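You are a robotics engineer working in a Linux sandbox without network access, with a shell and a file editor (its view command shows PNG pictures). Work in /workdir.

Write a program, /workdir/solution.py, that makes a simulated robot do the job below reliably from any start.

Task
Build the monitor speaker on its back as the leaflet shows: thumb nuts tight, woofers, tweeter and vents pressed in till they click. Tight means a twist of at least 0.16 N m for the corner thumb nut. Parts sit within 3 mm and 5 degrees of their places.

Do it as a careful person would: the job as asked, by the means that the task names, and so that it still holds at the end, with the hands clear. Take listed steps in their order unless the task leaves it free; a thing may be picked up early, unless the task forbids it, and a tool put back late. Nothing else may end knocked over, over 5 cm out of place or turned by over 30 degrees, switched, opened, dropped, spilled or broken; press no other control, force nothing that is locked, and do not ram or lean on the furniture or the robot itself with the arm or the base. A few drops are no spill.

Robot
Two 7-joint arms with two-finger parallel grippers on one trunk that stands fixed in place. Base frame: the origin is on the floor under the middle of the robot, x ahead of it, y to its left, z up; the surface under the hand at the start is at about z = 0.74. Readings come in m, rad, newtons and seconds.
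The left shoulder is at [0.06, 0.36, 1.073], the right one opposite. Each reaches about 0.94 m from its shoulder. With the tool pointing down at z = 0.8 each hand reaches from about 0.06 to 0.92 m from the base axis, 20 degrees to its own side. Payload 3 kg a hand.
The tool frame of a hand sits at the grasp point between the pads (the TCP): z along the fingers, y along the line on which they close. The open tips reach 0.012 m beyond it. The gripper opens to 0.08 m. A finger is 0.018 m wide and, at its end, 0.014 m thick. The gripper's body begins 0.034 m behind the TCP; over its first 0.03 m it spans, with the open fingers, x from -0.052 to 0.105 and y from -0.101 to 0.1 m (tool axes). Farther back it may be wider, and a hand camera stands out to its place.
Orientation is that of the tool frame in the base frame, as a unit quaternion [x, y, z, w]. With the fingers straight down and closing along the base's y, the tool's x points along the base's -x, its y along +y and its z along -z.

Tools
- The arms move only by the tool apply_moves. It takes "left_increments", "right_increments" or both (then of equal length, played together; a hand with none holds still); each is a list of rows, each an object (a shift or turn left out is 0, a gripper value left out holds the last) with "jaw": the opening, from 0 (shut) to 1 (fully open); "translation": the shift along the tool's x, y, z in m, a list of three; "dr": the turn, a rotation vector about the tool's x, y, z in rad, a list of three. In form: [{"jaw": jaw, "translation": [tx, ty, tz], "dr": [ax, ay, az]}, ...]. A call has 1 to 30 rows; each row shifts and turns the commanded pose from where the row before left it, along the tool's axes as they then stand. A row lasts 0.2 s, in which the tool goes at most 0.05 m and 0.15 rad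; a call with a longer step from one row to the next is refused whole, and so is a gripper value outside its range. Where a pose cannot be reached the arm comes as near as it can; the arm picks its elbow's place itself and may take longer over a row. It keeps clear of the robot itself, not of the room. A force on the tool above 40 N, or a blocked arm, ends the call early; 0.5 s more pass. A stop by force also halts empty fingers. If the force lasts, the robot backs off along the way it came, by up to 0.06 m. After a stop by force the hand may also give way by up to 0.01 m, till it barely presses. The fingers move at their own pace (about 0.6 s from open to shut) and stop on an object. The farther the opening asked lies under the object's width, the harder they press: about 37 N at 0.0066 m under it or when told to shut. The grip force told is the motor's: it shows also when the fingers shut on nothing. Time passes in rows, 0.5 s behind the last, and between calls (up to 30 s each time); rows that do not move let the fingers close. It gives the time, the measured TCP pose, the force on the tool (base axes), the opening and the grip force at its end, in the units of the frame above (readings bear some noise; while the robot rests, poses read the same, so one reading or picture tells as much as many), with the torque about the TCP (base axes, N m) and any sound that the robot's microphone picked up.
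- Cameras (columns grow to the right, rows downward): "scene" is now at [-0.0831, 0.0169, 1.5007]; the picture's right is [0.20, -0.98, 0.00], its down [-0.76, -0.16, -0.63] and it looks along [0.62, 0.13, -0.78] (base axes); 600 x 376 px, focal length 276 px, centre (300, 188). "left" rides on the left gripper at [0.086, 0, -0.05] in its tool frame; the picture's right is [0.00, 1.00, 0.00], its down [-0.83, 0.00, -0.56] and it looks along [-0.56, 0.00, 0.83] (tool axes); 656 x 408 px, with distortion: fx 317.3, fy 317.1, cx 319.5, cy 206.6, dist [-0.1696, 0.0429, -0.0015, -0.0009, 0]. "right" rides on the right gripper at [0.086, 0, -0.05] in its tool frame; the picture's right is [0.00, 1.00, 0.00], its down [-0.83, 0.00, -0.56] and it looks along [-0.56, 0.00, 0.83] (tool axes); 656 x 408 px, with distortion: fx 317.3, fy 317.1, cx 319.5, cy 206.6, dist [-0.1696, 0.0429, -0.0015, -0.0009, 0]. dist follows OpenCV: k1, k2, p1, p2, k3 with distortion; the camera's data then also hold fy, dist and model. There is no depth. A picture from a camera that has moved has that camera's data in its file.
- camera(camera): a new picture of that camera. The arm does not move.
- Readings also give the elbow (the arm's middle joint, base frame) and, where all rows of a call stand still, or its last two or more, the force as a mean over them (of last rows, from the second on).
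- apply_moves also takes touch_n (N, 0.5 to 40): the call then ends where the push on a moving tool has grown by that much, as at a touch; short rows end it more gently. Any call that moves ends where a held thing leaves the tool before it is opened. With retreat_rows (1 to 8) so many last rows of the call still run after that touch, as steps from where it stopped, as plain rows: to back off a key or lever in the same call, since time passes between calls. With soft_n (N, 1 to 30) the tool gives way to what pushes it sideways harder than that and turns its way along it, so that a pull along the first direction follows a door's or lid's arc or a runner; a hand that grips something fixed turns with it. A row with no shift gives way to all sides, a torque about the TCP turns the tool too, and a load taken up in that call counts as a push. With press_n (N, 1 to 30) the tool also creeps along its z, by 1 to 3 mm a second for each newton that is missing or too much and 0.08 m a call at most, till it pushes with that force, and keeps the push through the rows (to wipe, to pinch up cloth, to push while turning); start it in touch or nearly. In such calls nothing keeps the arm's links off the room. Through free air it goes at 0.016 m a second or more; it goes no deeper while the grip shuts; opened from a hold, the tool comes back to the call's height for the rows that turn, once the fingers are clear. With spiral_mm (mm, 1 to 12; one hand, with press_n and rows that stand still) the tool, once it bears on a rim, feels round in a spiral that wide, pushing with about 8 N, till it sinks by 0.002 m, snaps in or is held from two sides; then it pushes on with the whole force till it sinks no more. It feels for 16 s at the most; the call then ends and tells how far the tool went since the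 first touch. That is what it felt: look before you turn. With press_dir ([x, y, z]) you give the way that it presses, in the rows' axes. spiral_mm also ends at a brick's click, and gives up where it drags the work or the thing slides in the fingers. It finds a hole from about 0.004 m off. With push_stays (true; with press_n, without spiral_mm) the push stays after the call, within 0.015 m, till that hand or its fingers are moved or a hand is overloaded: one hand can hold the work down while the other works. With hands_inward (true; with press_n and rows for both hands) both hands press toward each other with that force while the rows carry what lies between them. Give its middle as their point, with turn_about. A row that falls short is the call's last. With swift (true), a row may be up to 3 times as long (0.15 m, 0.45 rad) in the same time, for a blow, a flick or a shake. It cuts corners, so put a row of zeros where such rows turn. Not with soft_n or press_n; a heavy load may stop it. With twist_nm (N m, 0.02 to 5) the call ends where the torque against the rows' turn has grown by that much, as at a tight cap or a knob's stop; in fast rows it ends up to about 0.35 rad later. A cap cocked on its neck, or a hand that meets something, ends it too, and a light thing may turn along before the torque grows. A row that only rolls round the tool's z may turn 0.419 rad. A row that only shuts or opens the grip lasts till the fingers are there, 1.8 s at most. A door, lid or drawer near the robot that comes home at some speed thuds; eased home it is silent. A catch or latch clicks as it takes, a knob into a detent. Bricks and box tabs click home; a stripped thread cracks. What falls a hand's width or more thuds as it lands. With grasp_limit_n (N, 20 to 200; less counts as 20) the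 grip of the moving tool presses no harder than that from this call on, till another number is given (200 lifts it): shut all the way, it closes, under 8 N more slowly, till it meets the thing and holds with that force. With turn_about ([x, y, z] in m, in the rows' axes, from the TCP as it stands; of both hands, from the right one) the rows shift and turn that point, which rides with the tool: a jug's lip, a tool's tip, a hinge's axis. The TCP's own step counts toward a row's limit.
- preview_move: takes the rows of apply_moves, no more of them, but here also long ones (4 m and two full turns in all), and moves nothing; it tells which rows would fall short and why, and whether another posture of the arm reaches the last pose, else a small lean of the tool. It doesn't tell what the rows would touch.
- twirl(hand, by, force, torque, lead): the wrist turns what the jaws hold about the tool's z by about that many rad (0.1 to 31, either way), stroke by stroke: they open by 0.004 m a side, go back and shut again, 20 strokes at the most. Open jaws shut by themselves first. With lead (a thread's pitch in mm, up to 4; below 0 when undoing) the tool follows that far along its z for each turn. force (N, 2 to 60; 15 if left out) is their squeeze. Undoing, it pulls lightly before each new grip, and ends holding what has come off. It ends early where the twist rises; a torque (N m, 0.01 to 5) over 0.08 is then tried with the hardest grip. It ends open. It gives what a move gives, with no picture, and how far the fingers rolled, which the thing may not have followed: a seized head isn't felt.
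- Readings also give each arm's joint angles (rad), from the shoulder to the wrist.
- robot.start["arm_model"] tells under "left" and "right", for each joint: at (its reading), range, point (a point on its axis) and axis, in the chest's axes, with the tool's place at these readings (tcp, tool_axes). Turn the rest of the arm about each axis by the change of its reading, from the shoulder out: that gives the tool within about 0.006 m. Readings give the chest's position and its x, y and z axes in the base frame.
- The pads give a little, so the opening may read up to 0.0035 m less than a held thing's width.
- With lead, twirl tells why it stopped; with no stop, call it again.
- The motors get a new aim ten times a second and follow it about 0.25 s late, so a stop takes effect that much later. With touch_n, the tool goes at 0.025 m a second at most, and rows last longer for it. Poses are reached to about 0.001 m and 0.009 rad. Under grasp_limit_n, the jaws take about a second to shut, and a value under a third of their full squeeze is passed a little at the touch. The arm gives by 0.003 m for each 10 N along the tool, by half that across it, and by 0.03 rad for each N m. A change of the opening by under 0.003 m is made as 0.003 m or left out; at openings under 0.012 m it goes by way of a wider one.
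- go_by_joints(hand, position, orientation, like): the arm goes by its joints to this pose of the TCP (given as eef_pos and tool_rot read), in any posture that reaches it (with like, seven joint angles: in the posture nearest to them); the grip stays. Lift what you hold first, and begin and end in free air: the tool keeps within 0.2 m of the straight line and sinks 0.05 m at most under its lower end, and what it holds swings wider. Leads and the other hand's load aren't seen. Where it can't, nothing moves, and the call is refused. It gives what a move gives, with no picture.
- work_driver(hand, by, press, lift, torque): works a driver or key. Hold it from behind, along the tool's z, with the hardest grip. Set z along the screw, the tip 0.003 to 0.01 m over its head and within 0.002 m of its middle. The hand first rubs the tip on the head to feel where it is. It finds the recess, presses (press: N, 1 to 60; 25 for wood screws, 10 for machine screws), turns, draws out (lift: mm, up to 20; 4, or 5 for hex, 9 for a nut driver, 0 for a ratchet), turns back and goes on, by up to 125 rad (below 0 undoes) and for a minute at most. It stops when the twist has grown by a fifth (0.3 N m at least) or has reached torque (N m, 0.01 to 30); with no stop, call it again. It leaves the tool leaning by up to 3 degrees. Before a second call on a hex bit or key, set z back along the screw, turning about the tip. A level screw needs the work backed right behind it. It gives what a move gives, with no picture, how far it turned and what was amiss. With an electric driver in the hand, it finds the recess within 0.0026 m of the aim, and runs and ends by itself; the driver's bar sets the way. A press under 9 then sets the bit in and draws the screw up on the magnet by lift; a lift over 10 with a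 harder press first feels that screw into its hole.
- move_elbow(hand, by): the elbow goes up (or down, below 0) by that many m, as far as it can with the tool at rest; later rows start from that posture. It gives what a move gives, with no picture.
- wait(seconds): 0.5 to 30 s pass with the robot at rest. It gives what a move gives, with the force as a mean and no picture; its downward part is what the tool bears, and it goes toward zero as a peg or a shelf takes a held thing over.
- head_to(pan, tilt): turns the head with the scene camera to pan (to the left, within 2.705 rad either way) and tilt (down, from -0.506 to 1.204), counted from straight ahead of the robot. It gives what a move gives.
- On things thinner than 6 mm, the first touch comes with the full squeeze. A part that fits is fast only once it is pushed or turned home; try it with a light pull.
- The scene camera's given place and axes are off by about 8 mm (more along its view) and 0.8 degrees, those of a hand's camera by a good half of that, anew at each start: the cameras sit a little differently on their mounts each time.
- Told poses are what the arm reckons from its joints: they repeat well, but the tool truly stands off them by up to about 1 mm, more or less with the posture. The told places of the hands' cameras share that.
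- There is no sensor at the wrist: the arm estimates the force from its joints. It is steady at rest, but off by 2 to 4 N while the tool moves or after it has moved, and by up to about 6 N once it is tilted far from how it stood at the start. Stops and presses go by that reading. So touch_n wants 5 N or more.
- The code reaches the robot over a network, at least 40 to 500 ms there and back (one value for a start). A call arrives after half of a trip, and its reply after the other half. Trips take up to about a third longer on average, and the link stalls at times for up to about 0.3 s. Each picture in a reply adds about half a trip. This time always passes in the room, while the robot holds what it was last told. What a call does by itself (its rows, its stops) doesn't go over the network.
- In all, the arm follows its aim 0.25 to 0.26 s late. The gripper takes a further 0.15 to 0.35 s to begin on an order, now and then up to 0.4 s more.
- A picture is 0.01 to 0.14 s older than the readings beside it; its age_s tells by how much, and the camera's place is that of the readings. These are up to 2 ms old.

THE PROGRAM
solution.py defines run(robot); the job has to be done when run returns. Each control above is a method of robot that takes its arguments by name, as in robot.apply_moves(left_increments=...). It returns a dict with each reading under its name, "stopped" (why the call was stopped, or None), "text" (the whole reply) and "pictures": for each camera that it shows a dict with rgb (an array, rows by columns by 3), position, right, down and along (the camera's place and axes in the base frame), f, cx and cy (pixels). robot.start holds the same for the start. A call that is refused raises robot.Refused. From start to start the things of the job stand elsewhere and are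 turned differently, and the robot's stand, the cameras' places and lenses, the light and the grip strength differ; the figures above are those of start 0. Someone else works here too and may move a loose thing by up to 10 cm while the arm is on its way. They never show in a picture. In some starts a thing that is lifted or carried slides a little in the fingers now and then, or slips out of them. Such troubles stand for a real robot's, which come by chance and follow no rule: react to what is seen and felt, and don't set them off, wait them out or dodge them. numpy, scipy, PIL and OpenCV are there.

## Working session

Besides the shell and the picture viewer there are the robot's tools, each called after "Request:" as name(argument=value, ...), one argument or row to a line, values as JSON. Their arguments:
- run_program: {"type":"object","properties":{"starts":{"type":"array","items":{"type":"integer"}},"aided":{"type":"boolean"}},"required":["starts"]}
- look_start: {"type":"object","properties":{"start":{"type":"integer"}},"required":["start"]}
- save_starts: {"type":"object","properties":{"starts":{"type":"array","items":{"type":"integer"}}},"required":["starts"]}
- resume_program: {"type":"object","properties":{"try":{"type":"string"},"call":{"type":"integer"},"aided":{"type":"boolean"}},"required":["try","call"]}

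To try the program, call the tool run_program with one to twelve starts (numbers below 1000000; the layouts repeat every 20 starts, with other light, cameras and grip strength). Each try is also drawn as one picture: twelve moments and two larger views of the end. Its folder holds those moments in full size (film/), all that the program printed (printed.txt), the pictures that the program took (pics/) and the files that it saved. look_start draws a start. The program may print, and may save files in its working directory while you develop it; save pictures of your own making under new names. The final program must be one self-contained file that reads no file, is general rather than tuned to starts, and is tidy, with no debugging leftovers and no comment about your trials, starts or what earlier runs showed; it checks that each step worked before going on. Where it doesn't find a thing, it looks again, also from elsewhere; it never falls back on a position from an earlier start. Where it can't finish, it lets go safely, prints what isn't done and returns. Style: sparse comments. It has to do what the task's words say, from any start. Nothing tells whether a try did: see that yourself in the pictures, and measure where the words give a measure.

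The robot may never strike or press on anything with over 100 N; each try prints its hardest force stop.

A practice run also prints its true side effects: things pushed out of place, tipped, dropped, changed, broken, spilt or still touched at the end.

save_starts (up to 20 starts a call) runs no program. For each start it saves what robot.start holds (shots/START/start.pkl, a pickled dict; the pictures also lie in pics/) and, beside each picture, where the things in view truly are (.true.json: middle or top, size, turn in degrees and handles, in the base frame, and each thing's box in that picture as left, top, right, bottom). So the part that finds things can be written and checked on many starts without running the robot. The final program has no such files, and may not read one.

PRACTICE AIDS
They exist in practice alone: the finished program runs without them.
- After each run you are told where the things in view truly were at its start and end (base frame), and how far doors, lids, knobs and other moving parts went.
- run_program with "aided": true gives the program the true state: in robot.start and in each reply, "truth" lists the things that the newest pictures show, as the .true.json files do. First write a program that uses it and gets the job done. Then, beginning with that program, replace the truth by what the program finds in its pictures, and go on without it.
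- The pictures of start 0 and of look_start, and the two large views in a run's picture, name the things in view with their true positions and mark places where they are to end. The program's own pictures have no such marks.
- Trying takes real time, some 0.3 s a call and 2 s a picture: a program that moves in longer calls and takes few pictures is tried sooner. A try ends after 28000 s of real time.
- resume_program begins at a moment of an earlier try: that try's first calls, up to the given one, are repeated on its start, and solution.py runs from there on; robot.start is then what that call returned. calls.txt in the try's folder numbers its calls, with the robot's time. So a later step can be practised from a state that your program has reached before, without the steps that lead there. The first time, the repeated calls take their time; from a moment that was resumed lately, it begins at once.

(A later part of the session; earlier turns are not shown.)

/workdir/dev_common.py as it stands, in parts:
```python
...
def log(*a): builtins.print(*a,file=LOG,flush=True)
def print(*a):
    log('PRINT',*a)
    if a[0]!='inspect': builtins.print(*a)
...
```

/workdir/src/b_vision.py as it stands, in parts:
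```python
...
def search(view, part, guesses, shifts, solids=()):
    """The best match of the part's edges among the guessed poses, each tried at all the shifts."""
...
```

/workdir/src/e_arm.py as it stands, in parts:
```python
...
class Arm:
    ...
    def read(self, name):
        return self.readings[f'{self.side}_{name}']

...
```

```bash
cd /workdir && sed -n '82,260p' runs/024_start112/log.txt | sed 's/stops so far: 1, the hardest at 40 N//' | cut -c1-170
```

```text
====== 57 damping pad [-63.   0.]
-- pick left damping pad 
  #58 131s l x3  [604.4  40.6 928.5] -84.0 [ 1.  0. -2.] g35.6 0N 
  #59 134s l x9  [450.5 359.4 926.4] -15.9 [-0. -1. -1.] g75.6 0N 
  #60 140s l x3 touch=12 [451.  359.2 805.9] -15.6 [-0. -0.  1.] g75.6 0N 
 loc 21 damping pad [-0.31 -0.31  0.  ] [0.   0.   0.45] 0.90 n65
  #62 142s l x1 touch=12 [450.5 358.  780.7] -15.6 [ 1. -1.  1.] g75.6 0N 
  #63 143s l x1  [450.4 359.2 782.9] -15.2 [ 1. -1. -1.] g75.6 0N 
  #64 144s l x5 touch=8 [450.6 359.  762.9] -15.2 [ 0. -1.  0.] g75.6 0N 
  #65 146s l x1 grasp=200 [450.7 360.1 764.6] -15.2 [-0. -2.  0.] g43.8 5N  | stopped in row 1 (left hand): the force on the tool passed its limit at 40 N (the readings a
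  #66 147s l x3  [450.2 360.  793.4] -15.2 [ 1. -0. -1.] g43.6 3N 
-- approach left 
  #67 149s l x4  [450.6 359.3 928.2] -15.2 [-0. -1. -2.] g43.6 4N 
  #68 151s l x10  [612.6 -21.1 927.1] -83.4 [-1.  1. -0.] g43.6 3N 
 held 22 damping pad [-0.8 -0.3  0.1] [-0.1  0.9 -0.1] 1.00 n40
 loc 22 speaker frame [ 0.2  -0.3   0.08] [ 0.    0.   -0.05] 0.82 n253
-- aim_at left   
  #70 158s l x3 touch=12 [612.8 -20.3 797.5] -83.4 [-0. -1.  0.] g43.6 4N 
 held 23 damping pad [ 1.2 -0.   1.3] [ 0.1  0.  -0.1] 1.00 n36
 loc 23 speaker frame [-0.52  0.79 -0.76] [0.   0.   0.02] 0.87 n87
  #72 160s l x1 touch=12 [612.8 -20.5 790.2] -83.2 [-0. -1.  0.] g43.6 4N 
  #73 161s l x1  [611.  -21.1 790.5] -83.6 [ 0.  0. -0.] g43.6 3N 
  #74 162s l x4 touch=7 [611.5 -20.9 782.7] -83.7 [0. 0. 0.] g43.7 4N  | stopped in row 4 (left hand): TOUCH
  #75 164s l x2 touch=7 [610.8 -20.9 782.2] -83.7 [ 1. -0.  0.] g43.4 5N  | stopped in row 2 (left hand): TOUCH
  #76 165s l x1  [610.9 -20.9 782. ] -83.7 [ 1. -0.  0.] g66.2 0N 
  #77 167s l x5  [611.5 -20.7 841.7] -83.7 [ 0. -1. -2.] g66.2 0N 
-- inspect left damping pad  
 loc 24 speaker frame [ 0.13 -0.64 -0.32] [ 0.    0.   -0.06] 0.77 n163
 loc 24 damping pad [ 0.29 -2.69  3.35] [-6.61 -0.9  -0.13] 0.96 n69
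PRINT inspect damping pad [-2.7  0.   3.4 -0.2  6.7 -0.1] 6.2 0.96 69
PRINT damping pad: it does not sit right
-- pick left damping pad 
  #79 169s l x2  [611.9 -20.7 929.5] -83.7 [ 0. -1. -1.] g66.2 0N 
  #80 170s l x1  [612.3 -20.1 930.1] -83.7 [-0. -2. -0.] g76.2 0N 
  #81 175s l x3 touch=12 [611.6 -20.7 825.4] -83.7 [ 2.  0. -0.] g76.2 0N 
 loc 25 damping pad [0.24 0.2  0.  ] [ 0. -0.  0.] 0.89 n64
  #83 177s l x1 touch=12 [611.8 -20.  800. ] -83.7 [1. 0. 0.] g76.2 0N 
  #84 178s l x1  [612.  -20.  801.1] -83.7 [ 1.  0. -0.] g76.2 0N 
  #85 179s l x1  [611.3 -20.1 801. ] -83.7 [ 2. -0. -0.] g76.2 0N 
  #86 181s l x5 touch=8 [611.6 -19.9 780.4] -83.7 [ 1. -0.  2.] g76.2 0N 
  #87 183s l x1 grasp=200 [611.5 -19.9 781.8] -83.7 [ 0. -0.  2.] g36.2 11N  | stopped in row 1 (left hand): the held thing left the tool; the commanded pose is now the m
  #88 apply_moves TROUBLE the damping pad slipped out of the fingers [611.2 -20.  811.2] ]|
PRINT damping pad: the damping pad slipped out of the fingers
-- relay damping pad 
-- pick right damping pad 
  #89 188s l x3  [611.4 -19.4 930.4] -83.7 [ 1. -1.  0.] g42.6 0N 
  #90 192s l x16  [ 298.8  599.5 1049.5] -0.1 [ 0. -2. -0.] g42.6 0N 
  #91 196s r x17  [613.5 -23.8 928.7] 108.1 [-2. -2.  0.] g80.0 0N 
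  #92 201s r x3 touch=12 [614.  -23.9 813.6] 107.9 [-1. -1.  2.] g80.0 0N 
 loc 26 damping pad [ 2.57 -1.86  0.  ] [ 0.   0.  -0.1] 0.42 n20
 loc 26 damping pad [1.29 9.98 0.  ] [0.   0.   0.86] 0.73 n35
  #94 204s r x1 touch=12 [614.9 -14.6 788. ] 108.9 [-0. -0.  2.] g80.0 0N 
  #95 204s r x1  [614.1 -13.3 788.5] 108.9 [-0. -1.  1.] g80.0 0N 
  #96 205s r x1  [613.6 -13.9 789.3] 108.9 [ 0. -1.  0.] g80.0 0N 
  #97 206s r x1  [613.2 -12.5 789.3] 108.9 [-0. -1.  1.] g80.0 0N 
  #98 208s r x5 touch=8 [613.7 -12.5 769.3] 109.0 [-1. -1.  5.] g79.9 0N 
  #99 210s r x1 grasp=200 [611.5 -11.8 771.8] 108.4 [-3. -1.  7.] g68.0 35N 
  #100 212s r x1  [611.3 -12.  771.3] 108.7 [-0. -2.  1.] g80.0 0N 
PRINT damping pad: the fingers missed the damping pad
-- relay damping pad 
-- pick left damping pad 
  #101 214s r x4  [613.1 -13.9 929.9] 108.8 [-1. -0. -0.] g80.0 0N 
  #102 218s r x17  [ 300.4 -599.9 1050.3] -0.2 [ 1.  1. -1.] g80.0 0N 
  #103 223s l x16  [614.  -12.9 930.8] -94.8 [-1. -0.  1.] g79.6 0N 
  #104 229s l x3 touch=12 [613.  -13.4 815.2] -94.8 [ 1. -1.  1.] g79.6 0N 
 loc 27 damping pad [ 1.29 -4.82  0.  ] [0.  0.  6.5] 0.46 n16
 loc 27 damping pad [-16.8  -6.4   0. ] [0.   0.   4.46] 0.60 n21
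  #106 231s l x1 touch=12 [598.  -18.9 790.8] -90.3 [5. 0. 3.] g80.0 2N 
  #107 232s l x1  [596.3 -19.6 790. ] -90.3 [ 5. -0.  3.] g80.0 2N 
  #108 234s l x5 touch=8 [596.4 -21.1 772.3] -90.7 [1. 1. 8.] g79.7 0N 
  #109 235s l x1 touch=8 [596.4 -21.  772.3] -90.7 [2. 1. 7.] g79.8 0N 
PRINT damping pad: the fingers met something on their way to the damping pad
-- relay damping pad 
-- pick right damping pad 
  #110 237s l x4  [595.8 -19.6 929.4] -90.5 [ 0. -1. -0.] g79.6 0N 
  #111 241s l x16  [ 299.8  599.8 1049.5] -0.1 [ 1. -1. -0.] g79.6 0N 
  #112 246s r x15  [596.9 -21.  930.7] 89.3 [ 1.  0. -0.] g80.0 0N 
  #113 252s r x3 touch=12 [596.4 -19.1 814.2] 89.3 [ 0. -1.  2.] g80.0 0N 
 loc 28 damping pad [-2.08  1.83  0.  ] [ 0.    0.   -2.13] 0.38 n17
 loc 28 damping pad [13.89 13.09  0.  ] [ 0.    0.   -1.73] 0.81 n39
  #115 254s r x1 touch=12 [609.7  -6.2 789.4] 87.7 [-0. -2.  2.] g80.0 0N 
  #116 256s r x5 touch=8 [609.9  -6.1 768.8] 87.5 [ 0. -0.  3.] g80.0 0N 
  #117 258s r x1 grasp=200 [610.9  -3.4 773.3] 88.0 [-2. -2.  2.] g47.2 1N  | stopped in row 1 (right hand): the held thing left the tool; the commanded pose is now the m
  #118 260s r x3  [610.5  -3.6 802.8] 87.9 [ 0. -1. -0.] g47.6 3N 
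-- set_down right 
  #119 262s r x3  [610.2  -4.4 930. ] 87.9 [-1.  0.  1.] g47.6 3N 
  #120 263s r x4  [ 658.6 -160.3  929.8] 108.0 [-0. -0.  1.] g47.6 2N 
  #121 269s r x3 touch=12 [ 659.1 -160.5  798.4] 107.7 [1. 0. 1.] g47.6 3N 
  #122 270s r x1 touch=12 [ 659.1 -160.4  790.5] 107.6 [-0. -1.  4.] g47.6 2N 
  #123 271s r x1  [ 659.2 -159.4  790.7] 108.2 [-0. -1.  2.] g47.6 2N 
  #124 272s r x1  [ 660.  -160.5  791.4] 108.2 [-1. -1.  2.] g47.6 2N 
  #125 273s r x1  [ 659.9 -159.7  790.2] 108.2 [ 0. -1.  1.] g47.6 3N 
  #126 275s r x5 touch=7 [ 660.  -159.4  767.1] 108.1 [ 0. -2.  3.] g47.6 2N 
  #127 276s r x1  [ 660.  -159.4  767.2] 107.7 [ 0. -0.  3.] g69.6 0N 
  #128 278s r x3  [ 659.9 -160.1  808.1] 107.6 [ 0.  1. -0.] g69.6 0N 
-- pick right damping pad 
  #129 279s r x3  [ 659.6 -159.4  929.5] 107.8 [-1. -1. -1.] g69.6 0N 
  #130 282s r x12  [ 659.9 -159.6  929.9] 29.9 [ 0. -0.  0.] g69.6 0N 
  #131 288s r x3 touch=12 [ 659.9 -160.   804. ] 29.8 [0. 0. 2.] g69.6 0N 
 loc 29 damping pad [ 3.11 -5.58  0.  ] [ 0.    0.   -2.53] 0.42 n30
 loc 29 damping pad [  7.24 -13.51   0.  ] [ 0.    0.   -7.08] 0.93 n67
  #133 290s r x1 touch=12 [ 666.8 -173.7  779.3] 23.0 [-0. -0.  2.] g69.6 0N 
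  #134 291s r x1  [ 666.9 -173.7  779.5] 23.0 [-0. -0.  2.] g69.6 0N 
  #135 293s r x5 touch=8 [ 667.4 -173.1  759. ] 23.0 [ 0. -0.  2.] g69.6 0N 
  #136 294s r x1 grasp=200 [ 667.4 -172.9  759.6] 23.0 [1. 0. 3.] g36.0 4N 
  #137 296s r x3  [ 667.2 -173.7  789.2] 23.0 [-1. -1.  0.] g35.9 5N 
-- approach right 
  #138 297s r x4  [ 666.1 -173.   930.3] 23.0 [ 1. -1. -2.] g35.9 4N 
  #139 299s r x4  [611.7 -20.5 929.2] 6.4 [ 0. -2.  0.] g35.9 5N 
 held 30 damping pad [ 1.8  0.9 -0.3] [ 0.1  0.7 -0.5] 0.98 n47
 loc 30 speaker frame [-1.58  0.42 -0.59] [0.   0.   2.74] 0.70 n530
-- aim_at right   
  #141 306s r x4 touch=12 [614.8 -20.1 793.1] 8.3 [1. 0. 2.] g35.9 5N 
 held 31 damping pad [-0.6 -0.6  0.4] [-0.1  0.2  0.1] 1.00 n48
 loc 31 speaker frame [ 0.42 -0.01  0.18] [ 0.    0.   -0.16] 0.51 n147
 loc 31 speaker frame [0.43 0.04 0.07] [ 0.    0.   -0.19] 0.48 n139
  #143 309s r x1 touch=12 [614.6 -19.6 787. ] 8.3 [ 1. -1.  1.] g35.9 4N 
  #144 310s r x1  [614.1 -19.2 786.5] 8.5 [ 0. -0.  2.] g35.9 4N 
  #145 311s r x1  [614.2 -19.5 787.5] 8.5 [-0. -1.  0.] g35.9 4N 
  #146 312s r x4 touch=7 [614.1 -19.5 773.3] 8.5 [ 1. -1.  4.] g36.0 5N 
  #147 314s r x1  [614.1 -19.3 772.4] 8.5 [ 0. -1.  2.] g57.8 0N 
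  #148 315s r x4  [613.7 -20.1 832.9] 8.5 [ 1. -1. -1.] g57.8 0N 
-- inspect right damping pad  
 loc 32 speaker frame [ 0.14 -0.18 -0.52] [0.   0.   0.06] 0.63 n317
 loc 32 damping pad [0.05 0.42 0.58] [ 0.21  0.41 -0.24] 1.00 n72
PRINT inspect damping pad [ 0.4 -0.1  0.6  0.4 -0.3 -0.2] 0.9 1.0 72
====== 149 damping pad [63.  0.]
-- pick right damping pad 
  #150 317s r x3  [613.9 -19.3 930.8] 8.5 [ 1. -0. -0.] g57.8 0N 
  #151 322s r x19  [353.3 280.4 929.9] 157.9 [ 2. -2. -1.] g76.0 0N 
  #152 327s r x3 touch=12 [353.  280.  808.5] 157.7 [-0.  0.  1.] g76.0 0N 
 loc 33 damping pad [0.22 0.34 0.  ] [0.  0.  0.5] 0.90 n65
  #154 330s r x1 touch=12 [353.8 279.6 783.1] 158.2 [ 1. -0.  1.] g76.0 0N 
  #155 330s r x1  [353.8 280.7 784.6] 158.2 [1. 0. 1.] g76.0 0N 
  #156 331s r x1  [353.5 279.6 783.1] 158.2 [0. 0. 1.] g76.0 0N 
  #157 332s r x1  [354.  280.7 784.4] 158.2 [ 1. -1. -0.] g76.0 0N 
  #158 334s r x5 touch=8 [354.  280.5 764.2] 158.2 [ 0. -0.  1.] g76.0 0N 
  #159 336s r x1 grasp=200 [354.3 280.5 764.7] 158.1 [ 0. -1.  3.] g36.1 10N  | stopped in row 1 (right hand): the held thing left the tool; the commanded pose is now the
  #160 apply_moves TROUBLE the damping pad slipped out of the fingers [354.5 280.6 794.5] ]|
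PRINT damping pad: the damping pad slipped out of the fingers
-- pick right damping pad 
  #161 340s r x4  [353.9 280.3 930.7] 158.2 [1. 0. 0.] g43.3 0N 
  #162 346s r x3 touch=12 [353.8 280.3 809.6] 158.2 [ 1. -0.  2.] g76.3 0N 
 loc 34 damping pad [0.34 0.32 0.  ] [0.   0.   0.24] 0.90 n65
  #164 348s r x1 touch=12 [354.8 280.6 784.7] 158.2 [ 0. -0.  3.] g76.3 0N 
  #165 349s r x1  [355.  280.7 783.6] 158.7 [ 0. -0.  1.] g76.3 0N 
  #166 351s r x5 touch=8 [354.5 281.1 764.1] 158.7 [ 1. -0.  2.] g76.3 0N 
  #167 352s r x1 grasp=200 [354.6 280.9 765.2] 158.7 [ 1. -0.  3.] g36.2 11N  | stopped in row 1 (right hand): the held thing left the tool; the commanded pose is now the
  #168 apply_moves TROUBLE the damping pad slipped out of the fingers [354.7 280.6 795.2] ]|
PRINT damping pad: the damping pad slipped out of the fingers
-- pick right damping pad 
  #169 357s r x3  [354.9 280.8 929.4] 158.6 [ 1. -1.  0.] g43.1 0N 
  #170 358s r x1  [355.1 281.1 929.5] 158.6 [ 0. -0.  2.] g76.1 0N 
  #171 364s r x3 touch=12 [354.7 281.  809.1] 158.7 [ 1. -0.  2.] g76.1 0N 
 loc 35 damping pad [-0.47  0.37  0.  ] [0.  0.  0.5] 0.90 n65
  #173 366s r x1 touch=12 [354.3 282.1 784.1] 159.2 [ 0. -1.  2.] g76.1 0N 
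  #174 367s r x1  [354.3 280.5 784. ] 159.1 [ 1. -1.  1.] g76.1 0N 
  #175 368s r x1  [354.3 280.6 784.1] 159.1 [ 1. -1.  1.] g76.1 0N 
  #176 369s r x5 touch=8 [355.1 280.8 763.5] 159.1 [ 1. -0.  2.] g76.1 0N 
  #177 371s r x1 grasp=200 [354.5 280.3 764.7] 159.1 [1. 0. 2.] g36.5 11N  | stopped in row 1 (right hand): the held thing left the tool; the commanded pose is now the me
  #178 373s r x3  [354.  280.6 795. ] 159.1 [ 1.  0. -2.] g43.0 4N 
-- approach right 
  #179 374s r x4  [354.1 280.2 930.2] 159.1 [-0. -1.  0.] g43.0 4N 
  #180 377s r x8  [592.9 103.9 930.4] 99.1 [ 0.  0. -1.] g43.0 4N 
 held 36 damping pad [ 0.7 -0.5  0.7] [ 0.1 -3.3 -0.2] 0.91 n39
 loc 36 speaker frame [ 0.97  0.13 -0.58] [0.   0.   0.12] 0.85 n273
-- aim_at right   
  #182 383s r x3 touch=12 [592.5 105.  799.1] 99.2 [-1.  0.  1.] g43.0 4N 
 held 37 damping pad [-0.4 -0.3 -0.1] [ 0.2  3.8 -0.3] 0.98 n43
 loc 37 speaker frame [-0.05 -0.04 -0.25] [ 0.    0.   -0.07] 0.87 n90
  #184 385s r x1 touch=12 [592.1 104.8 791.7] 98.8 [1. 0. 2.] g43.0 4N 
  #185 386s r x1  [593.1 104.2 791.9] 98.8 [-0.  0.  1.] g43.0 4N 
  #186 388s r x4 touch=7 [593.2 104.2 779.2] 98.8 [0. 0. 2.] g38.0 12N  | stopped in row 4 (right hand): TOUCH
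  #187 389s r x1  [593.2 104.2 779.1] 98.8 [0. 0. 2.] g66.1 0N 
  #188 391s r x4  [593. 104. 839.] 98.8 [ 0.  0. -1.] g66.1 0N 
-- inspect right damping pad  
 loc 38 speaker frame [-0.08  0.28 -0.51] [0.   0.   0.03] 0.79 n186
 loc 38 damping pad [ 0.6  -0.03  0.49] [-0.34 -0.14  0.03] 1.00 n72
PRINT inspect damping pad [-0.1 -0.6  0.5 -0.1  0.4  0. ] 0.7 1.0 72
```

```bash
cd /workdir && cat > t_s2.py <<'E'
import sys,glob,re
for f in sorted(sum([glob.glob('runs/%s*/log.txt'%a) for a in sys.argv[1:]],[])):
    L=open(f).read().split('\n'); on=False
    for i,l in enumerate(L):
        if l.startswith('======'): on='damping' in l
        if on and 'x1 grasp=200' in l:
            g=lambda s:re.search(r'g[\d.]+ \d+N',s)
            z=re.findall(r'\d+\.\d*',L[i-1].split('[')[1].split(']')[0])[2]
            nxt=[x for x in L[i+1:i+40]]
            res=next((x for x in nxt if x.startswith('PRINT')),'')
            print(f[5:17],'z',z,g(L[i-1]).group(),'->',g(l).group(),'STOP' if 'stopped' in l else '', '->',g(L[i+1]).group() if g(L[i+1]) else '-', res[6:].replace('damping pad','').replace('inspect','')[:60])
E
python t_s2.py 020 021 022 023 024
```

```text
020_start100 z 767.9 g42.3 1N -> g34.3 6N  -> g35.0 4N   [ 0.6 -0.4  0.  -0.4  0.1 -0.5] 0.3 1.0 72
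020_start100 z 767.9 g50.4 1N -> g34.3 14N STOP -> g40.8 5N   [-0.   0.9  0.  -0.1 -0.1 -0.2] 0.1 1.0 72
020_start101 z 767.6 g50.3 2N -> g34.0 14N STOP -> g40.3 5N   [ 3.   1.6  3.7  0.2 -6.4  0.2] 6.4 1.0 72
020_start101 z 786.1 g50.3 3N -> g39.2 11N  -> g34.0 13N   [ 2.9  0.8  3.7  0.2 -6.2 -0. ] 6.3 1.0 72
020_start101 z 784.9 g50.7 3N -> g40.0 7N  -> - : the  slipped out of the fingers
020_start101 z 778. g52.5 1N -> g41.8 4N STOP -> g41.8 4N 
020_start101 z 768. g42.5 1N -> g34.4 6N  -> g35.2 6N   [-0.4 -0.1  0.8  1.1  0.1 -0.5] 1.4 1.0 72
020_start101 z 768. g42.5 1N -> g34.0 5N  -> g34.8 4N   [ 0.1  0.3  0.8  0.9 -0.1  0. ] 1.2 1.0 72
020_start104 z 767.6 g50.2 2N -> g38.9 6N STOP -> g38.9 6N   [-2.1 -0.2  3.  -0.1  6.4 -0.1] 5.7 1.0 72
020_start104 z 784.3 g50.2 1N -> g39.6 0N STOP -> g76.2 0N : the fingers missed the 
020_start104 z 785. g49.2 1N -> g40.6 6N  -> g40.6 5N   [-0.3  0.6  0.4  0.1 -0.   0.4] 0.4 1.0 72
020_start104 z 767.6 g42.6 2N -> g34.7 6N  -> g34.7 5N   [-2.3 -0.3  0.7  0.4  0.  -0.1] 0.9 1.0 72
020_start105 z 768.8 g42.1 2N -> g28.9 20N STOP -> g28.6 18N : the  slipped out of the fingers
020_start105 z 767.8 g41.3 2N -> g32.9 6N STOP -> g32.9 7N   [ 0.5 -2.6  2.5 -4.9 -0.  -0.4] 4.9 1.0 72
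020_start105 z 788.1 g48.3 2N -> g39.7 6N  -> g39.7 6N 
020_start105 z 768.2 g42.1 2N -> g33.5 6N STOP -> g33.5 6N   [-0.5  2.4  2.4  5.  -0.  -0.3] 4.9 1.0 72
020_start105 z 788.6 g50.5 3N -> g38.1 7N STOP -> g38.1 6N 
020_start105 z 768.3 g42.4 4N -> g34.0 6N  -> g34.0 6N   [0.6 2.4 2.7 5.3 0.1 0.1] 5.3 0.99 71
020_start105 z 787.6 g50.2 2N -> g38.6 8N STOP -> g38.6 6N 
020_start105 z 767.8 g41.8 2N -> g27.8 16N STOP -> g34.6 5N   [-0.3 -0.   0.  -0.5 -0.2 -0.7] 0.3 1.0 72
020_start105 z 773.2 g45.9 1N -> g36.7 4N  -> g37.0 4N 
020_start105 z 769.6 g50.5 2N -> g38.6 6N STOP -> g38.6 7N   [ 0.3 -1.7  2.  -0.2 -3.   0.3] 3.3 0.62 45
020_start105 z 784.9 g50.2 1N -> g38.3 8N STOP -> g38.3 7N   [-2.3  0.6  3.2  0.   6.8  0. ] 6.0 1.0 72
020_start105 z 784.9 g49.1 2N -> g33.5 16N STOP -> g40.5 6N   [-4.   0.9  2.9 -0.   6.5 -0.4] 5.7 1.0 72
020_start105 z 785.3 g48.3 2N -> g39.7 6N  -> g39.7 6N   [-1.6 -0.4  0.1  0.1 -0.8  0.1] 0.5 1.0 72
020_start106 z 768.6 g43.0 3N -> g35.0 6N  -> g35.0 5N   [-0.5  0.8  0.9  1.  -0.1  0.1] 1.4 1.0 72
020_start106 z 768.7 g43.0 2N -> g35.0 6N  -> g34.7 5N   [ 0.5 -0.4  0.5  1.  -0.3 -0.5] 1.2 1.0 72
020_start107 z 768. g42.1 2N -> g34.0 6N  -> g33.9 6N   [-0.6  3.1  2.7  4.6 -0.  -0. ] 4.9 1.0 72
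020_start107 z 783.7 g50.1 1N -> g39.1 6N STOP -> g39.1 7N   [ 0.5 -0.4  0.2  0.2 -0.2  0. ] 0.4 0.99 71
020_start107 z 768.8 g49.6 2N -> g40.2 7N  -> g39.9 6N   [-3.  -0.5  2.7 -0.1  5.6 -0. ] 5.1 1.0 72
020_start107 z 783.9 g50.3 1N -> g39.8 8N  -> g34.9 3N   [ 3.  -1.4  1.7 -0.1  2.4  0.5] 2.8 0.71 51
020_start107 z 784.2 g49.4 2N -> g41.0 5N  -> g39.3 2N   [ 4.5 -1.6  2.9 -0.2 -6.3 -0. ] 5.6 1.0 72
020_start107 z 785.2 g49.6 2N -> g40.5 7N  -> g40.2 5N   [-4.9 -1.1  2.8 -0.3  6.   0.5] 5.4 1.0 72
020_start107 z 785.3 g49.8 1N -> g33.7 14N STOP -> g40.5 6N   [ 4.7 -0.8  2.8 -0.1 -6.5 -0.2] 5.6 1.0 72
020_start107 z 783.9 g49.6 2N -> g40.3 6N  -> g40.0 5N   [ 1.5  0.1  0.2 -0.1 -0.3  0. ] 0.3 1.0 72
020_start108 z 768.6 g42.2 2N -> g33.8 6N STOP -> g33.8 6N   [ 0.1  1.   0.2 -1.   0.2 -0. ] 0.7 1.0 72
020_start108 z 767.8 g41.8 2N -> g28.1 18N STOP -> g34.6 5N   [-0.8 -3.5  1.   1.5 -0.7 -1.8] 2.0 0.54 39
020_start109 z 767.3 g42.4 2N -> g34.3 6N  -> g34.3 6N   [ 0.6 -0.8  0.2 -0.5 -0.   0.1] 0.5 1.0 72
020_start109 z 768.1 g41.1 2N -> g33.3 7N STOP -> g33.3 6N   [-0.1 -0.8  0.2 -0.3  0.1  0.2] 0.4 1.0 72
024_start110 z 759. g67.7 0N -> g36.5 5N  -> g36.0 4N   [ 0.3 -0.7  0.2 -0.4 -0.1 -0.1] 0.5 1.0 72
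024_start110 z 759.1 g68.2 0N -> g36.5 4N  -> g36.5 4N   [ 0.3 -0.2  0.2  0.2  0.3  0.4] 0.4 0.99 71
024_start111 z 759.5 g67.9 0N -> g36.0 5N  -> g36.0 4N   [ 0.3  0.   0.6 -0.1 -0.1 -0.2] 0.7 1.0 72
024_start111 z 759.4 g67.7 0N -> g35.8 5N  -> g35.8 4N   [-0.6  1.   0.4  0.1  0.3 -0.2] 0.6 1.0 72
024_start112 z 762.9 g75.6 0N -> g43.8 5N STOP -> g43.6 3N   [-2.7  0.   3.4 -0.2  6.7 -0.1] 6.2 0.96 69
024_start112 z 780.4 g76.2 0N -> g36.2 11N STOP -> - : the  slipped out of the fingers
024_start112 z 769.3 g79.9 0N -> g68.0 35N  -> g80.0 0N : the fingers missed the 
024_start112 z 768.8 g80.0 0N -> g47.2 1N STOP -> g47.6 3N 
024_start112 z 759. g69.6 0N -> g36.0 4N  -> g35.9 5N   [ 0.4 -0.1  0.6  0.4 -0.3 -0.2] 0.9 1.0 72
024_start112 z 764.2 g76.0 0N -> g36.1 10N STOP -> - : the  slipped out of the fingers
024_start112 z 764.1 g76.3 0N -> g36.2 11N STOP -> - : the  slipped out of the fingers
024_start112 z 763.5 g76.1 0N -> g36.5 11N STOP -> g43.0 4N   [-0.1 -0.6  0.5 -0.1  0.4  0. ] 0.7 1.0 72
024_start113 z 758.6 g67.6 0N -> g35.6 5N  -> g35.6 4N   [ 0.2 -0.5  1.   0.1 -0.   0. ] 1.0 1.0 72
024_start113 z 768.4 g79.6 0N -> g47.6 4N  -> g47.6 3N : the  slipped out of the fingers
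024_start113 z 763.5 g76.0 0N -> g35.2 10N STOP -> - : the  slipped out of the fingers
024_start113 z 764. g76.2 0N -> g41.8 4N STOP -> g41.8 4N   [ 1.7  0.1  3.3  0.1 -6.4  0.3] 6.0 1.0 72
024_start113 z 780.4 g75.8 0N -> g42.2 4N STOP -> g42.2 4N   [ 0.5 -0.6  1.2  1.6  4.1 -2.8] 3.6 0.6 43
024_start113 z 758.2 g38.0 0N -> g21.2 43N  -> g21.2 43N 
024_start113 z 754.8 g58.2 0N -> g37.8 43N  -> g37.8 43N 
024_start114 z 759. g67.9 0N -> g36.0 4N  -> g36.0 4N   [ 0.1 -0.8  0.5 -0.5 -0.3  0.5] 0.9 1.0 72
024_start114 z 758.1 g68.1 0N -> g36.0 4N  -> g36.0 4N   [-0.1 -0.5  0.5  0.1 -0.1 -0.1] 0.5 1.0 72
024_start116 z 758.9 g68.0 0N -> g36.0 4N  -> g36.0 5N   [-0.1 -1.   0.5  0.   0.1 -0.2] 0.6 0.96 69
024_start116 z 759.4 g67.7 0N -> g35.9 5N  -> g35.7 5N   [-0.2  1.6  0.3  0.8  0.3 -0.1] 0.7 0.97 70
024_start117 z 763.7 g75.7 0N -> g43.9 4N  -> g43.7 3N   [-0.6 -0.8  0.4 -0.2  0.5  0.3] 0.7 1.0 72
024_start117 z 758.7 g68.9 0N -> g36.4 5N  -> g36.1 4N   [-0.3 -1.6  0.3 -0.5  0.1  0. ] 0.5 1.0 72
024_start118 z 758.5 g67.7 0N -> g36.3 4N  -> g36.3 4N   [ 0.4 -0.7  0.6  0.  -0.  -0.4] 0.6 0.97 70
024_start118 z 764.2 g76.2 0N -> g44.0 3N  -> g44.0 4N   [-1.8  0.2  2.6  1.3  1.1  1.1] 3.7 0.57 41
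024_start118 z 758.5 g37.7 0N -> g21.5 29N  -> g21.5 29N 
024_start118 z 755.5 g58.5 0N -> g15.9 29N  -> g15.9 30N 
024_start118 z 777.4 g75.9 0N -> g57.3 29N  -> g57.3 29N 
024_start119 z 758.8 g67.7 0N -> g36.0 4N  -> g35.9 4N   [ 0.2 -0.2 -0.4  0.1 -0.1 -0.6] -0.3 1.0 72
024_start119 z 758.8 g67.9 0N -> g36.2 4N  -> g36.2 4N   [-0.5 -0.6  0.3 -0.5 -0.2  0.1] 0.6 0.93 67
```

```bash
cd /workdir && grep -n "======" runs/024_start113/log.txt | sed -n 3,4p; sed -n '120,215p' runs/024_start113/log.txt | cut -c1-170 | grep -v "x1  \["
```

```text
119:====== 81 damping pad [63.  0.]
278:====== 208 long side board [  0. -49.]
-- relay damping pad 
-- pick left damping pad 
  #82 181s l x3  [574.2  34.8 929.6] 1.0 [ 2. -1. -1.] g57.6 0N 
  #83 183s l x6  [688.6 251.9 929.8] 5.0 [2. 1. 0.] g79.6 0N 
  #84 189s l x3 touch=12 [688.7 252.4 813. ] 5.0 [2. 1. 1.] g79.6 0N 
 loc 25 damping pad [-0.29 -0.21  0.  ] [ 0.    0.   -0.06] 0.86 n62
  #86 191s l x1 touch=12 [689.  251.7 788.7] 5.0 [ 1. -0. -0.] g79.6 0N 
  #88 194s l x5 touch=8 [687.9 251.9 768.4] 5.0 [ 2. -0. -0.] g79.6 0N 
  #89 196s l x1 grasp=200 [688.  251.9 768.8] 5.0 [ 2. -0.  0.] g47.6 4N 
  #90 197s l x3  [687.8 251.9 798.3] 5.0 [ 1. -1. -2.] g47.6 3N 
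-- set_down left 
  #91 198s l x3  [688.3 252.  929.2] 5.0 [ 2. -1. -2.] g47.6 3N 
  #92 203s l x24  [521.4 -13.8 928.9] -105.1 [ 2. -1.  1.] g47.2 2N stopped in row 20 (left hand): the held thing left the tool; the commanded pose is now the measured on
  #93 207s l x5 touch=9 [480.7 -79.8 929.8] -132.1 [ 2. -0.  0.] g47.2 2N 
  #94 213s l x3 touch=12 [480.1 -79.9 798.2] -132.1 [2. 0. 2.] g47.2 2N 
  #95 214s l x1 touch=12 [480.1 -79.6 790.6] -132.0 [ 2. -0.  3.] g47.2 2N 
  #96 216s l x5 touch=7 [480.  -79.9 774.5] -132.1 [3. 0. 2.] g47.2 2N stopped in row 5 (left hand): TOUCH
  #97 218s l x2 touch=7 [480.4 -79.9 774.3] -132.1 [4. 0. 2.] g47.2 2N stopped in row 2 (left hand): TOUCH
  #99 220s l x3  [480.1 -79.4 813.9] -131.9 [ 3. -1. -2.] g70.0 0N 
-- pick right damping pad 
  #100 222s l x3  [479.8 -79.2 929.8] -132.0 [3. 0. 0.] g70.0 0N 
  #101 227s l x20  [ 297.7  601.4 1045.9] -0.1 [ 2. -1. -0.] g70.0 0N 
  #102 231s r x13  [478.9 -78.9 930.7] 60.0 [-1. -1.  1.] g76.0 0N 
  #103 236s r x3 touch=12 [478.7 -80.4 809.3] 59.8 [-0.  1.  2.] g76.0 0N 
 loc 26 damping pad [0.06 6.91 0.  ] [0.  0.  2.1] 0.15 n11
 loc 26 damping pad [-4.61 11.92  0.  ] [0.   0.   4.44] 0.22 n16
-- look_for right damping pad
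  #105 238s r x3  [478.7 -79.2 930.1] 59.8 [0. 0. 1.] g76.0 0N 
  #106 241s r x10  [ 448.8 -139.6 1000.4] 0.2 [-1. -0.  1.] g76.0 0N 
  #108 243s r x3  [448.8 -19.6 999.6] 0.3 [-1. -1.  0.] g76.0 0N 
 find damping pad 1 [([0.423, -0.049], 48)]
-- pick right damping pad 
  #110 246s r x8  [421.2 -49.  929.8] 48.6 [1. 1. 1.] g76.0 0N 
  #111 252s r x3 touch=12 [420.8 -49.2 808.7] 48.6 [-2.  0.  2.] g76.0 0N 
 loc 29 damping pad [-0.18 -0.08  0.  ] [0.  0.  0.2] 0.99 n71
  #113 254s r x1 touch=12 [421.5 -50.  783.4] 48.6 [-2.  2.  1.] g76.0 0N 
  #117 259s r x5 touch=8 [422.3 -49.3 763.5] 48.6 [-0. -1.  0.] g76.0 0N 
  #118 261s r x1 grasp=200 [422.5 -49.5 764.6] 48.6 [-0. -1.  0.] g35.2 10N stopped in row 1 (right hand): the held thing left the tool; the commanded pose is now the mea
  #119 apply_moves TROUBLE the damping pad slipped out of the fingers [421.8 -49.8 794.2] 
PRINT damping pad: the damping pad slipped out of the fingers
-- pick right damping pad 
  #120 266s r x4  [422.4 -48.3 929.6] 48.6 [-2.  2.  0.] g43.2 0N 
  #122 273s r x3 touch=12 [422.6 -49.5 809.6] 48.6 [0. 0. 2.] g76.2 0N 
 loc 30 damping pad [ 0.88 -0.17  0.  ] [0.   0.   0.32] 0.99 n71
  #124 275s r x1 touch=12 [422.9 -49.  784.1] 48.8 [-2.  0.  1.] g76.2 0N 
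  #128 280s r x5 touch=8 [422.2 -50.4 764. ] 49.0 [-1.  0.  2.] g76.2 0N 
  #129 282s r x1 grasp=200 [422.2 -50.3 764.5] 48.6 [-1.  1.  4.] g41.8 4N stopped in row 1 (right hand): the held thing left the tool; the commanded pose is now the meas
  #130 283s r x3  [422.  -50.2 793.9] 48.6 [1. 0. 0.] g41.8 4N 
-- approach right 
  #131 285s r x4  [421.9 -49.9 929.6] 48.7 [ 0. -1.  1.] g41.6 5N 
  #132 287s r x6  [570.5 159.6 931. ] 91.5 [-1.  1.  2.] g41.8 4N 
 held 31 damping pad [ 1.2  0.1 -0. ] [ 0.1  0.7 -0.1] 0.87 n27
 loc 31 speaker frame [ 1.02 -1.62 -0.67] [0.   0.   0.06] 0.83 n342
-- aim_at right   
  #134 295s r x3 touch=12 [571.9 158.9 799. ] 91.5 [-1. -0.  1.] g41.8 5N 
 held 32 damping pad [ 0.2  0.1 -0.2] [ 0.1 -0.1 -0.2] 1.00 n32
 loc 32 speaker frame [-0.17 -0.29 -0.56] [ 0.    0.   -0.04] 0.90 n104
  #136 297s r x1 touch=12 [571.9 159.2 791.5] 90.9 [-0. -1.  2.] g41.6 4N 
  #138 300s r x4 touch=7 [571.7 158.5 781. ] 90.9 [-1.  1.  1.] g41.6 5N stopped in row 4 (right hand): TOUCH
  #139 301s r x1 touch=7 [571.4 158.5 779. ] 91.5 [ 0. -1.  5.] g41.8 5N 
  #140 302s r x1 touch=7 [571.4 158.6 779. ] 91.4 [ 0. -1.  5.] g41.6 5N 
  #142 305s r x4  [570.8 159.3 836.2] 91.5 [-1.  1.  1.] g65.8 0N 
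-- inspect right damping pad  
 loc 33 speaker frame [ 0.18  0.02 -0.5 ] [0.   0.   0.01] 0.81 n171
 loc 33 damping pad [-0.11  1.66  3.29] [6.4  0.25 0.28] 1.00 n72
PRINT inspect damping pad [ 1.7  0.1  3.3  0.1 -6.4  0.3] 6.0 1.0 72
PRINT damping pad: it does not sit right
-- pick right damping pad 
  #144 308s r x3  [570.9 159.7 929.5] 91.4 [-3.  2.  1.] g65.8 0N 
  #146 314s r x3 touch=12 [570.7 157.5 825. ] 91.9 [-0. -0.  1.] g75.8 0N 
 loc 34 damping pad [-0.03  0.08  0.  ] [0.   0.   0.06] 1.00 n72
  #148 317s r x1 touch=12 [570.8 157.2 800.5] 91.9 [-2.  0.  2.] g75.8 0N 
  #150 320s r x5 touch=8 [571.1 158.  780.4] 91.9 [0. 0. 3.] g75.8 0N 
  #151 321s r x1 grasp=200 [571.3 157.8 781.4] 91.9 [-1. -1.  2.] g42.2 4N stopped in row 1 (right hand): the held thing left the tool; the commanded pose is now the meas
  #152 323s r x3  [571.  157.3 810.8] 91.9 [-1.  1.  1.] g42.2 4N 
-- approach right 
  #153 324s r x3  [571.4 157.6 930.1] 91.9 [1. 1. 0.] g42.2 4N 
 held 35 damping pad [0.4 0.3 0.9] [ 0.1 -0.1 -0.1] 0.94 n30
 loc 35 speaker frame [-0.1   0.29 -0.72] [0.   0.   0.04] 0.82 n316
-- aim_at right   
  #156 332s r x3 touch=12 [572.1 159.1 799.1] 91.5 [0. 0. 3.] g42.2 4N 
 held 36 damping pad [ 0.1 -0.2 -0.5] [ 0.1 -0.6 -0.1] 1.00 n31
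```

```bash
cd /workdir && sed -n '155,228p;667,712p;809,850p' runs/024_start118/log.txt | cut -c1-170 | grep -v "x1  \["; sed -n 36,50p runs/024_start118/log.txt | grep find
```

```text
  #112 208s l x4 touch=7 [561.2 253.3 782.6] 91.6 [-0. -0.  2.] g44.0 5N stopped in row 4 (left hand): TOUCH
  #113 209s l x2 touch=7 [561.4 253.1 782.1] 91.6 [-0.  1.  1.] g43.3 4N stopped in row 2 (left hand): TOUCH
  #115 212s l x5  [560.9 254.2 842.8] 91.6 [ 0. -0.  1.] g65.9 0N 
-- inspect left damping pad  
 loc 31 speaker frame [ 0.17  0.05 -0.13] [0.   0.   0.08] 0.75 n170
 loc 31 damping pad [0.19 1.84 2.57] [ 1.12 -1.26  1.07] 0.57 n41
PRINT inspect damping pad [-1.8  0.2  2.6  1.3  1.1  1.1] 3.7 0.57 41
-- relay thumb nut 
-- pick left thumb nut 
  #117 219s l x2  [560.6 253.7 929.5] 91.6 [0. 1. 0.] g65.9 0N 
  #118 224s l x22  [598.9  35.9 930.5] -66.7 [-1.  1.  2.] g37.7 0N 
  #119 230s l x3 touch=12 [599.   35.6 803.7] -66.5 [0. 1. 2.] g37.7 0N 
 loc 32 thumb nut [-0.52 -0.46  0.  ] [0. 0. 0.] 0.67 n32
 loc 32 thumb nut [-0.1  -0.32  0.  ] [0. 0. 0.] 0.50 n24
  #121 232s l x1 touch=12 [598.3  35.4 778.6] -66.5 [1. 0. 2.] g37.7 0N 
  #125 236s l x5 touch=8 [599.   35.1 758.5] -66.1 [-0.  0.  2.] g37.7 0N 
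  #126 238s l x1 grasp=200 [599.   35.2 758.5] -66.1 [-0.  1.  1.] g21.5 29N 
  #127 239s l x3  [599.1  35.6 788.4] -66.1 [0. 1. 1.] g21.5 29N 
-- set_down left 
  #128 240s l x4  [599.1  35.7 929.7] -66.1 [ 0. -0.  1.] g21.5 29N 
  #129 243s l x9  [640.3   0.1 930.1] -119.8 [-2. -0.  2.] g21.5 29N 
  #130 249s l x4 touch=12 [639.4   0.2 788.6] -119.8 [-2.  0.  1.] g21.5 29N 
  #131 250s l x1 touch=12 [639.8   0.2 780.3] -119.8 [-2. -1.  2.] g21.5 29N 
  #133 252s l x5 touch=7 [640.    0.7 758.1] -119.8 [-1.  0.  4.] g21.5 29N 
  #135 255s l x3  [640.1   0.8 797.5] -119.8 [1. 1. 0.] g32.6 0N 
-- relay bass vent 
-- pick left bass vent 
  #136 259s l x3  [640.    0.8 930.4] -119.8 [-1.  0. -0.] g32.6 0N 
  #137 261s l x3  [525.9  27.8 930. ] -117.1 [1. 0. 1.] g58.5 0N 
  #138 266s l x3 touch=12 [524.7  27.8 799.8] -117.1 [-1.  1.  1.] g58.5 0N 
 loc 33 bass vent [ 0.44 -0.12  0.  ] [ 0.    0.   -0.11] 0.93 n64
  #140 268s l x1 touch=12 [525.3  27.3 774.4] -117.1 [0. 1. 2.] g58.5 0N 
  #142 271s l x5 touch=8 [525.5  27.9 755.5] -117.1 [-1.  0.  2.] g58.5 0N 
  #143 272s l x1 grasp=200 [525.5  28.  755.4] -117.1 [-0.  1.  1.] g15.9 29N 
  #144 273s l x3  [525.6  27.8 784.6] -117.0 [-0.  0.  1.] g15.9 30N 
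-- set_down left 
  #145 275s l x4  [525.8  28.1 930.3] -117.1 [1. 0. 1.] g15.9 30N 
  #146 280s l x23  [480.6 -19.4 931. ] 59.5 [0. 1. 0.] g15.9 29N 
  #147 286s l x4 touch=12 [480.1 -19.4 786.7] 60.0 [1. 0. 1.] g15.9 29N 
  #148 288s l x1 touch=12 [480.  -19.4 778. ] 60.0 [0. 1. 1.] g15.9 29N 
  #152 292s l x5 touch=7 [479.3 -20.9 754.3] 59.8 [1. 0. 1.] g15.9 30N 
  #154 294s l x3  [479.6 -20.5 794. ] 59.8 [1. 0. 1.] g53.6 0N 
-- relay woofer 
-- pick left woofer 
  #155 298s l x4  [479.9 -20.5 929.7] 60.0 [ 1. -0. -0.] g53.6 0N 
  #156 300s l x8  [696.7 249.5 929.8] 5.5 [1. 1. 1.] g75.9 0N 
  #157 305s l x3 touch=12 [696.8 249.8 822.7] 5.8 [ 1. -0.  1.] g75.9 0N 
 loc 34 woofer [ 0.56 -0.95  0.  ] [0. 0. 0.] 0.87 n87
  #159 307s l x1 touch=12 [697.  249.5 798.2] 5.8 [0. 1. 1.] g75.9 0N 
  #160 308s l x5 touch=8 [697.3 249.4 777.4] 5.8 [-0.  1.  2.] g75.9 0N 
  #161 310s l x1 grasp=200 [697.3 249.5 777.4] 5.8 [-0.  1.  1.] g57.3 29N 
  #162 311s l x3  [697.1 249.1 807.6] 5.8 [ 1.  2. -2.] g57.3 29N 
-- set_down left 
  #163 313s l x3  [697.2 249.1 929.2] 5.8 [ 2. -0. -1.] g57.3 29N 
  #164 315s l x7  [480.6 420.2 929.7] -15.1 [ 1. -0. -0.] g57.3 29N 
  #165 320s l x3 touch=12 [481.4 419.8 807.7] -15.1 [ 0.  0. -0.] g57.3 29N 
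  #166 321s l x1 touch=12 [481.2 419.8 799.7] -15.2 [0. 0. 1.] g57.3 29N 
  #170 326s l x5 touch=7 [481.2 419.6 777.5] -14.7 [-0. -0.  1.] g57.3 29N stopped in row 5 (left hand): TOUCH
  #172 328s l x3  [480.1 420.5 817.2] -14.7 [0. 1. 0.] g68.1 0N 
====== 501 tweeter [0. 0.]
-- pick right tweeter 
  #502 1215s l x2  [514.2 295.  929.7] -100.9 [ 2. -1.  1.] g31.1 0N 
  #503 1219s l x13  [ 299.   600.1 1049.8] 0.2 [ 0. -1.  3.] g31.1 0N 
  #504 1223s r x14  [ 696.2 -177.6  929.7] 64.1 [ 0. -1.  0.] g52.2 0N 
  #505 1229s r x3 touch=12 [ 695.  -176.2  808.5] 64.1 [ 0. -1.  1.] g52.2 0N 
 loc 75 tweeter [-0.4  -0.35  0.  ] [0. 0. 0.] 0.84 n37
  #507 1231s r x1 touch=12 [ 695.5 -176.3  783.7] 64.2 [-0. -1.  3.] g52.2 0N 
  #510 1235s r x5 touch=8 [ 694.9 -174.4  765.2] 64.7 [-1. -0.  1.] g52.2 0N 
  #511 1236s r x1 grasp=200 [ 694.9 -174.5  765.1] 64.7 [-1. -0.  1.] g34.8 29N 
  #512 1238s r x3  [ 694.3 -174.9  794.7] 64.6 [ 0. -1.  0.] g34.8 29N 
-- approach right 
  #513 1239s r x4  [ 694.1 -175.4  929.6] 64.7 [ 0. -0.  1.] g34.8 29N 
  #514 1242s r x9  [564.2 190.2 930. ] 89.8 [ 0. -2. -0.] g34.8 29N 
 held 76 tweeter [-0.2  1.2 -1. ] [-0.3 -1.9 -0. ] 0.97 n28
 loc 76 speaker frame [-2.55  0.51  0.22] [ 0.    0.   -1.42] 1.00 n193
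-- aim_at right   
  #516 1245s r x2 touch=12 [562.6 190.6 869.4] 88.5 [-1. -1.  0.] g34.8 29N 
 held 77 tweeter [ 3.4 -0.9 -2. ] [-3.  -0.2 -0. ] 0.97 n28
 loc 77 speaker frame [ 0.06 -0.08  0.42] [ 0.    0.   -0.03] 0.92 n135
  #518 1246s r x1 touch=12 [562.  193.8 859.7] 88.5 [ 0. -1. -0.] g34.8 29N 
-- sway_down right   
  #520 1249s r x24 touch=7 [562.8 195.6 858.6] 89.0 [-1. -1.  3.] g34.8 29N stopped in row 6 (right hand): TOUCH
  #521 1253s r x18 press=6 [564.1 195.7 858. ] 88.9 [-0. -1.  5.] g34.8 29N 
  #522 1258s r x18 press=6 [563.7 195.9 857.8] 88.9 [ 0. -1.  5.] g34.8 29N 
   -> False [ 1.6 -2.1 95.3] [  0.    0.  -59.8]
-- approach right 
PRINT tweeter: its seat is out of reach
-- set_down right 
  #524 1260s r x2  [563.4 195.5 929.1] 88.9 [-0. -0. -0.] g34.8 29N 
  #525 1261s r x5  [677.3  62.6 929.5] 119.7 [ 0. -0.  0.] g34.8 29N 
  #526 1268s r x4 touch=12 [678.2  62.1 790.9] 120.2 [ 0. -1.  1.] g34.8 29N 
  #527 1268s r x1 touch=12 [678.1  62.1 783.3] 120.2 [ 0. -1.  2.] g34.8 28N 
  #531 1273s r x5 touch=7 [679.   63.7 766. ] 120.1 [-1. -1.  2.] g34.8 28N stopped in row 5 (right hand): TOUCH
  #532 1274s r x2 touch=7 [678.6  63.3 765.9] 120.1 [-1. -1.  2.] g34.8 29N stopped in row 2 (right hand): TOUCH
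  #534 1277s r x3  [678.4  62.8 805.1] 120.1 [-0. -2.  2.] g45.9 0N 
-- pick right tweeter 
  #535 1278s r x3  [678.2  62.8 929.9] 120.1 [-0. -1. -0.] g45.9 0N 
====== 610 bass vent [ 0. 36.]
-- survey
  #611 1407s l x2  [596.7 189.5 929.8] -1.0 [ 2. -0.  1.] g9.6 0N 
  #612 1409s l x7  [ 427.9  381.2 1030.7] -0.0 [ 2. -0.  2.] g79.9 0N 
  #614 1411s l x5  [ 618.4  380.9 1000.2] -0.0 [ 2. -2.  2.] g79.9 0N 
  #616 1413s l x7  [618.2 110.3 999.2] 0.1 [2. 1. 2.] g79.9 0N 
  #618 1415s l x5  [ 427.3  111.4 1030.2] 0.1 [ 2. -1.  1.] g79.9 0N 
  #620 1419s l x12  [ 301.9  599.  1051.5] -0.3 [ 1. -0.  2.] g79.9 0N 
  #621 1421s r x7  [ 425.6 -337.8 1032. ] -0.0 [-2. -1.  1.] g79.9 0N 
  #623 1423s r x5  [ 617.7 -338.3 1001.5] -0.0 [-0.  0.  1.] g79.9 0N 
  #625 1426s r x7  [ 616.5  -67.7 1000.8] -0.0 [-1. -0.  1.] g79.9 0N 
  #627 1428s r x5  [ 426.4  -68.6 1031.4] -0.0 [-2.  0.  1.] g79.9 0N 
 find speaker frame 1 [([0.561, 0.191], 89)]
 find board rack 1 [([0.609, 0.44], 79)]
 find woofer 2 [([0.596, -0.074], 4), ([0.481, 0.42], -5)]
 find bass vent 1 []
-- survey
  #629 1439s r x13  [ 299.4 -598.7 1051.5] 0.1 [-1. -1.  1.] g79.9 0N 
  #630 1441s l x6  [ 371.7  369.5 1031.5] -0.3 [2. 1. 2.] g79.9 0N 
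  #632 1444s l x5  [ 561.6  370.5 1000.8] -0.2 [ 2. -1.  1.] g79.9 0N 
  #634 1447s l x7  [ 561.3  101.2 1000.7] -0.1 [ 2. -0.  0.] g79.9 0N 
  #636 1449s l x5  [ 371.3   99.6 1029.9] -0.2 [ 1. -0.  2.] g79.9 0N 
  #638 1453s l x12  [ 301.5  598.3 1051.7] -0.2 [ 2. -1.  3.] g79.9 0N 
  #639 1455s r x6  [ 370.  -347.9 1031.7] 0.3 [-2. -1.  1.] g79.9 0N 
  #641 1457s r x5  [ 560.1 -347.5 1002. ] 0.2 [-1.  0.  1.] g79.9 0N 
  #643 1460s r x6  [ 559.2  -78.5 1001.1] 0.2 [-1. -1.  1.] g79.9 0N 
  #645 1462s r x5  [ 370.2  -78.3 1031. ] 0.2 [-2. -2.  0.] g79.9 0N 
 find speaker frame 1 [([0.562, 0.191], 89)]
 find board rack 1 [([0.608, 0.44], 78)]
 find woofer 2 [([0.481, 0.42], 0), ([0.596, -0.074], 4)]
 find bass vent 1 []
-- survey
  #647 1473s r x12  [ 300.7 -598.9 1051.6] 0.2 [-1. -0.  1.] g79.9 0N 
  #648 1476s l x7  [ 421.9  323.8 1031.3] -0.1 [2. 0. 1.] g79.9 0N 
  #650 1478s l x5  [ 611.4  324.2 1001.6] -0.1 [ 1. -1.  1.] g79.9 0N 
  #652 1481s l x6  [ 611.6   54.2 1000.1] -0.1 [1. 1. 2.] g79.9 0N 
  #654 1484s l x5  [ 421.8   53.  1030.6] -0.1 [ 1. -0.  2.] g79.9 0N 
  #656 1487s l x13  [ 301.8  597.5 1051.8] -0.2 [ 2. -1.  2.] g79.9 0N 
  #657 1489s r x6  [ 421.1 -393.4 1031.6] 0.0 [-2. -1.  1.] g79.9 0N 
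  #659 1491s r x5  [ 611.7 -393.3 1001.2] 0.0 [-3. -1.  0.] g79.9 0N 
  #661 1494s r x7  [ 610.  -123.7 1001.2] -0.0 [-1. -1.  1.] g79.9 0N 
  #663 1497s r x5  [ 420.8 -123.3 1031.1] 0.0 [-1. -0.  0.] g79.9 0N 
 find speaker frame 1 [([0.563, 0.19], 92)]
 find board rack 1 [([0.608, 0.44], -101)]
 find front baffle 1 [([0.393, 0.166], 106)]
 find woofer 2 [([0.596, -0.074], 4), ([0.696, 0.251], -9)]
 find crossover board 1 [([0.393, -0.17], 164)]
 find damping pad 2 [([0.396, 0.351], 27), ([0.397, 0.489], 158)]
 find tweeter 1 [([0.695, -0.174], 5)]
 find bass vent 2 [([0.541, 0.038], -147)]
 find thumb nut 4 [([0.392, -0.011], 0), ([0.575, -0.143], 1), ([0.6, 0.035], -6), ([0.665, -0.08], 7)]
```

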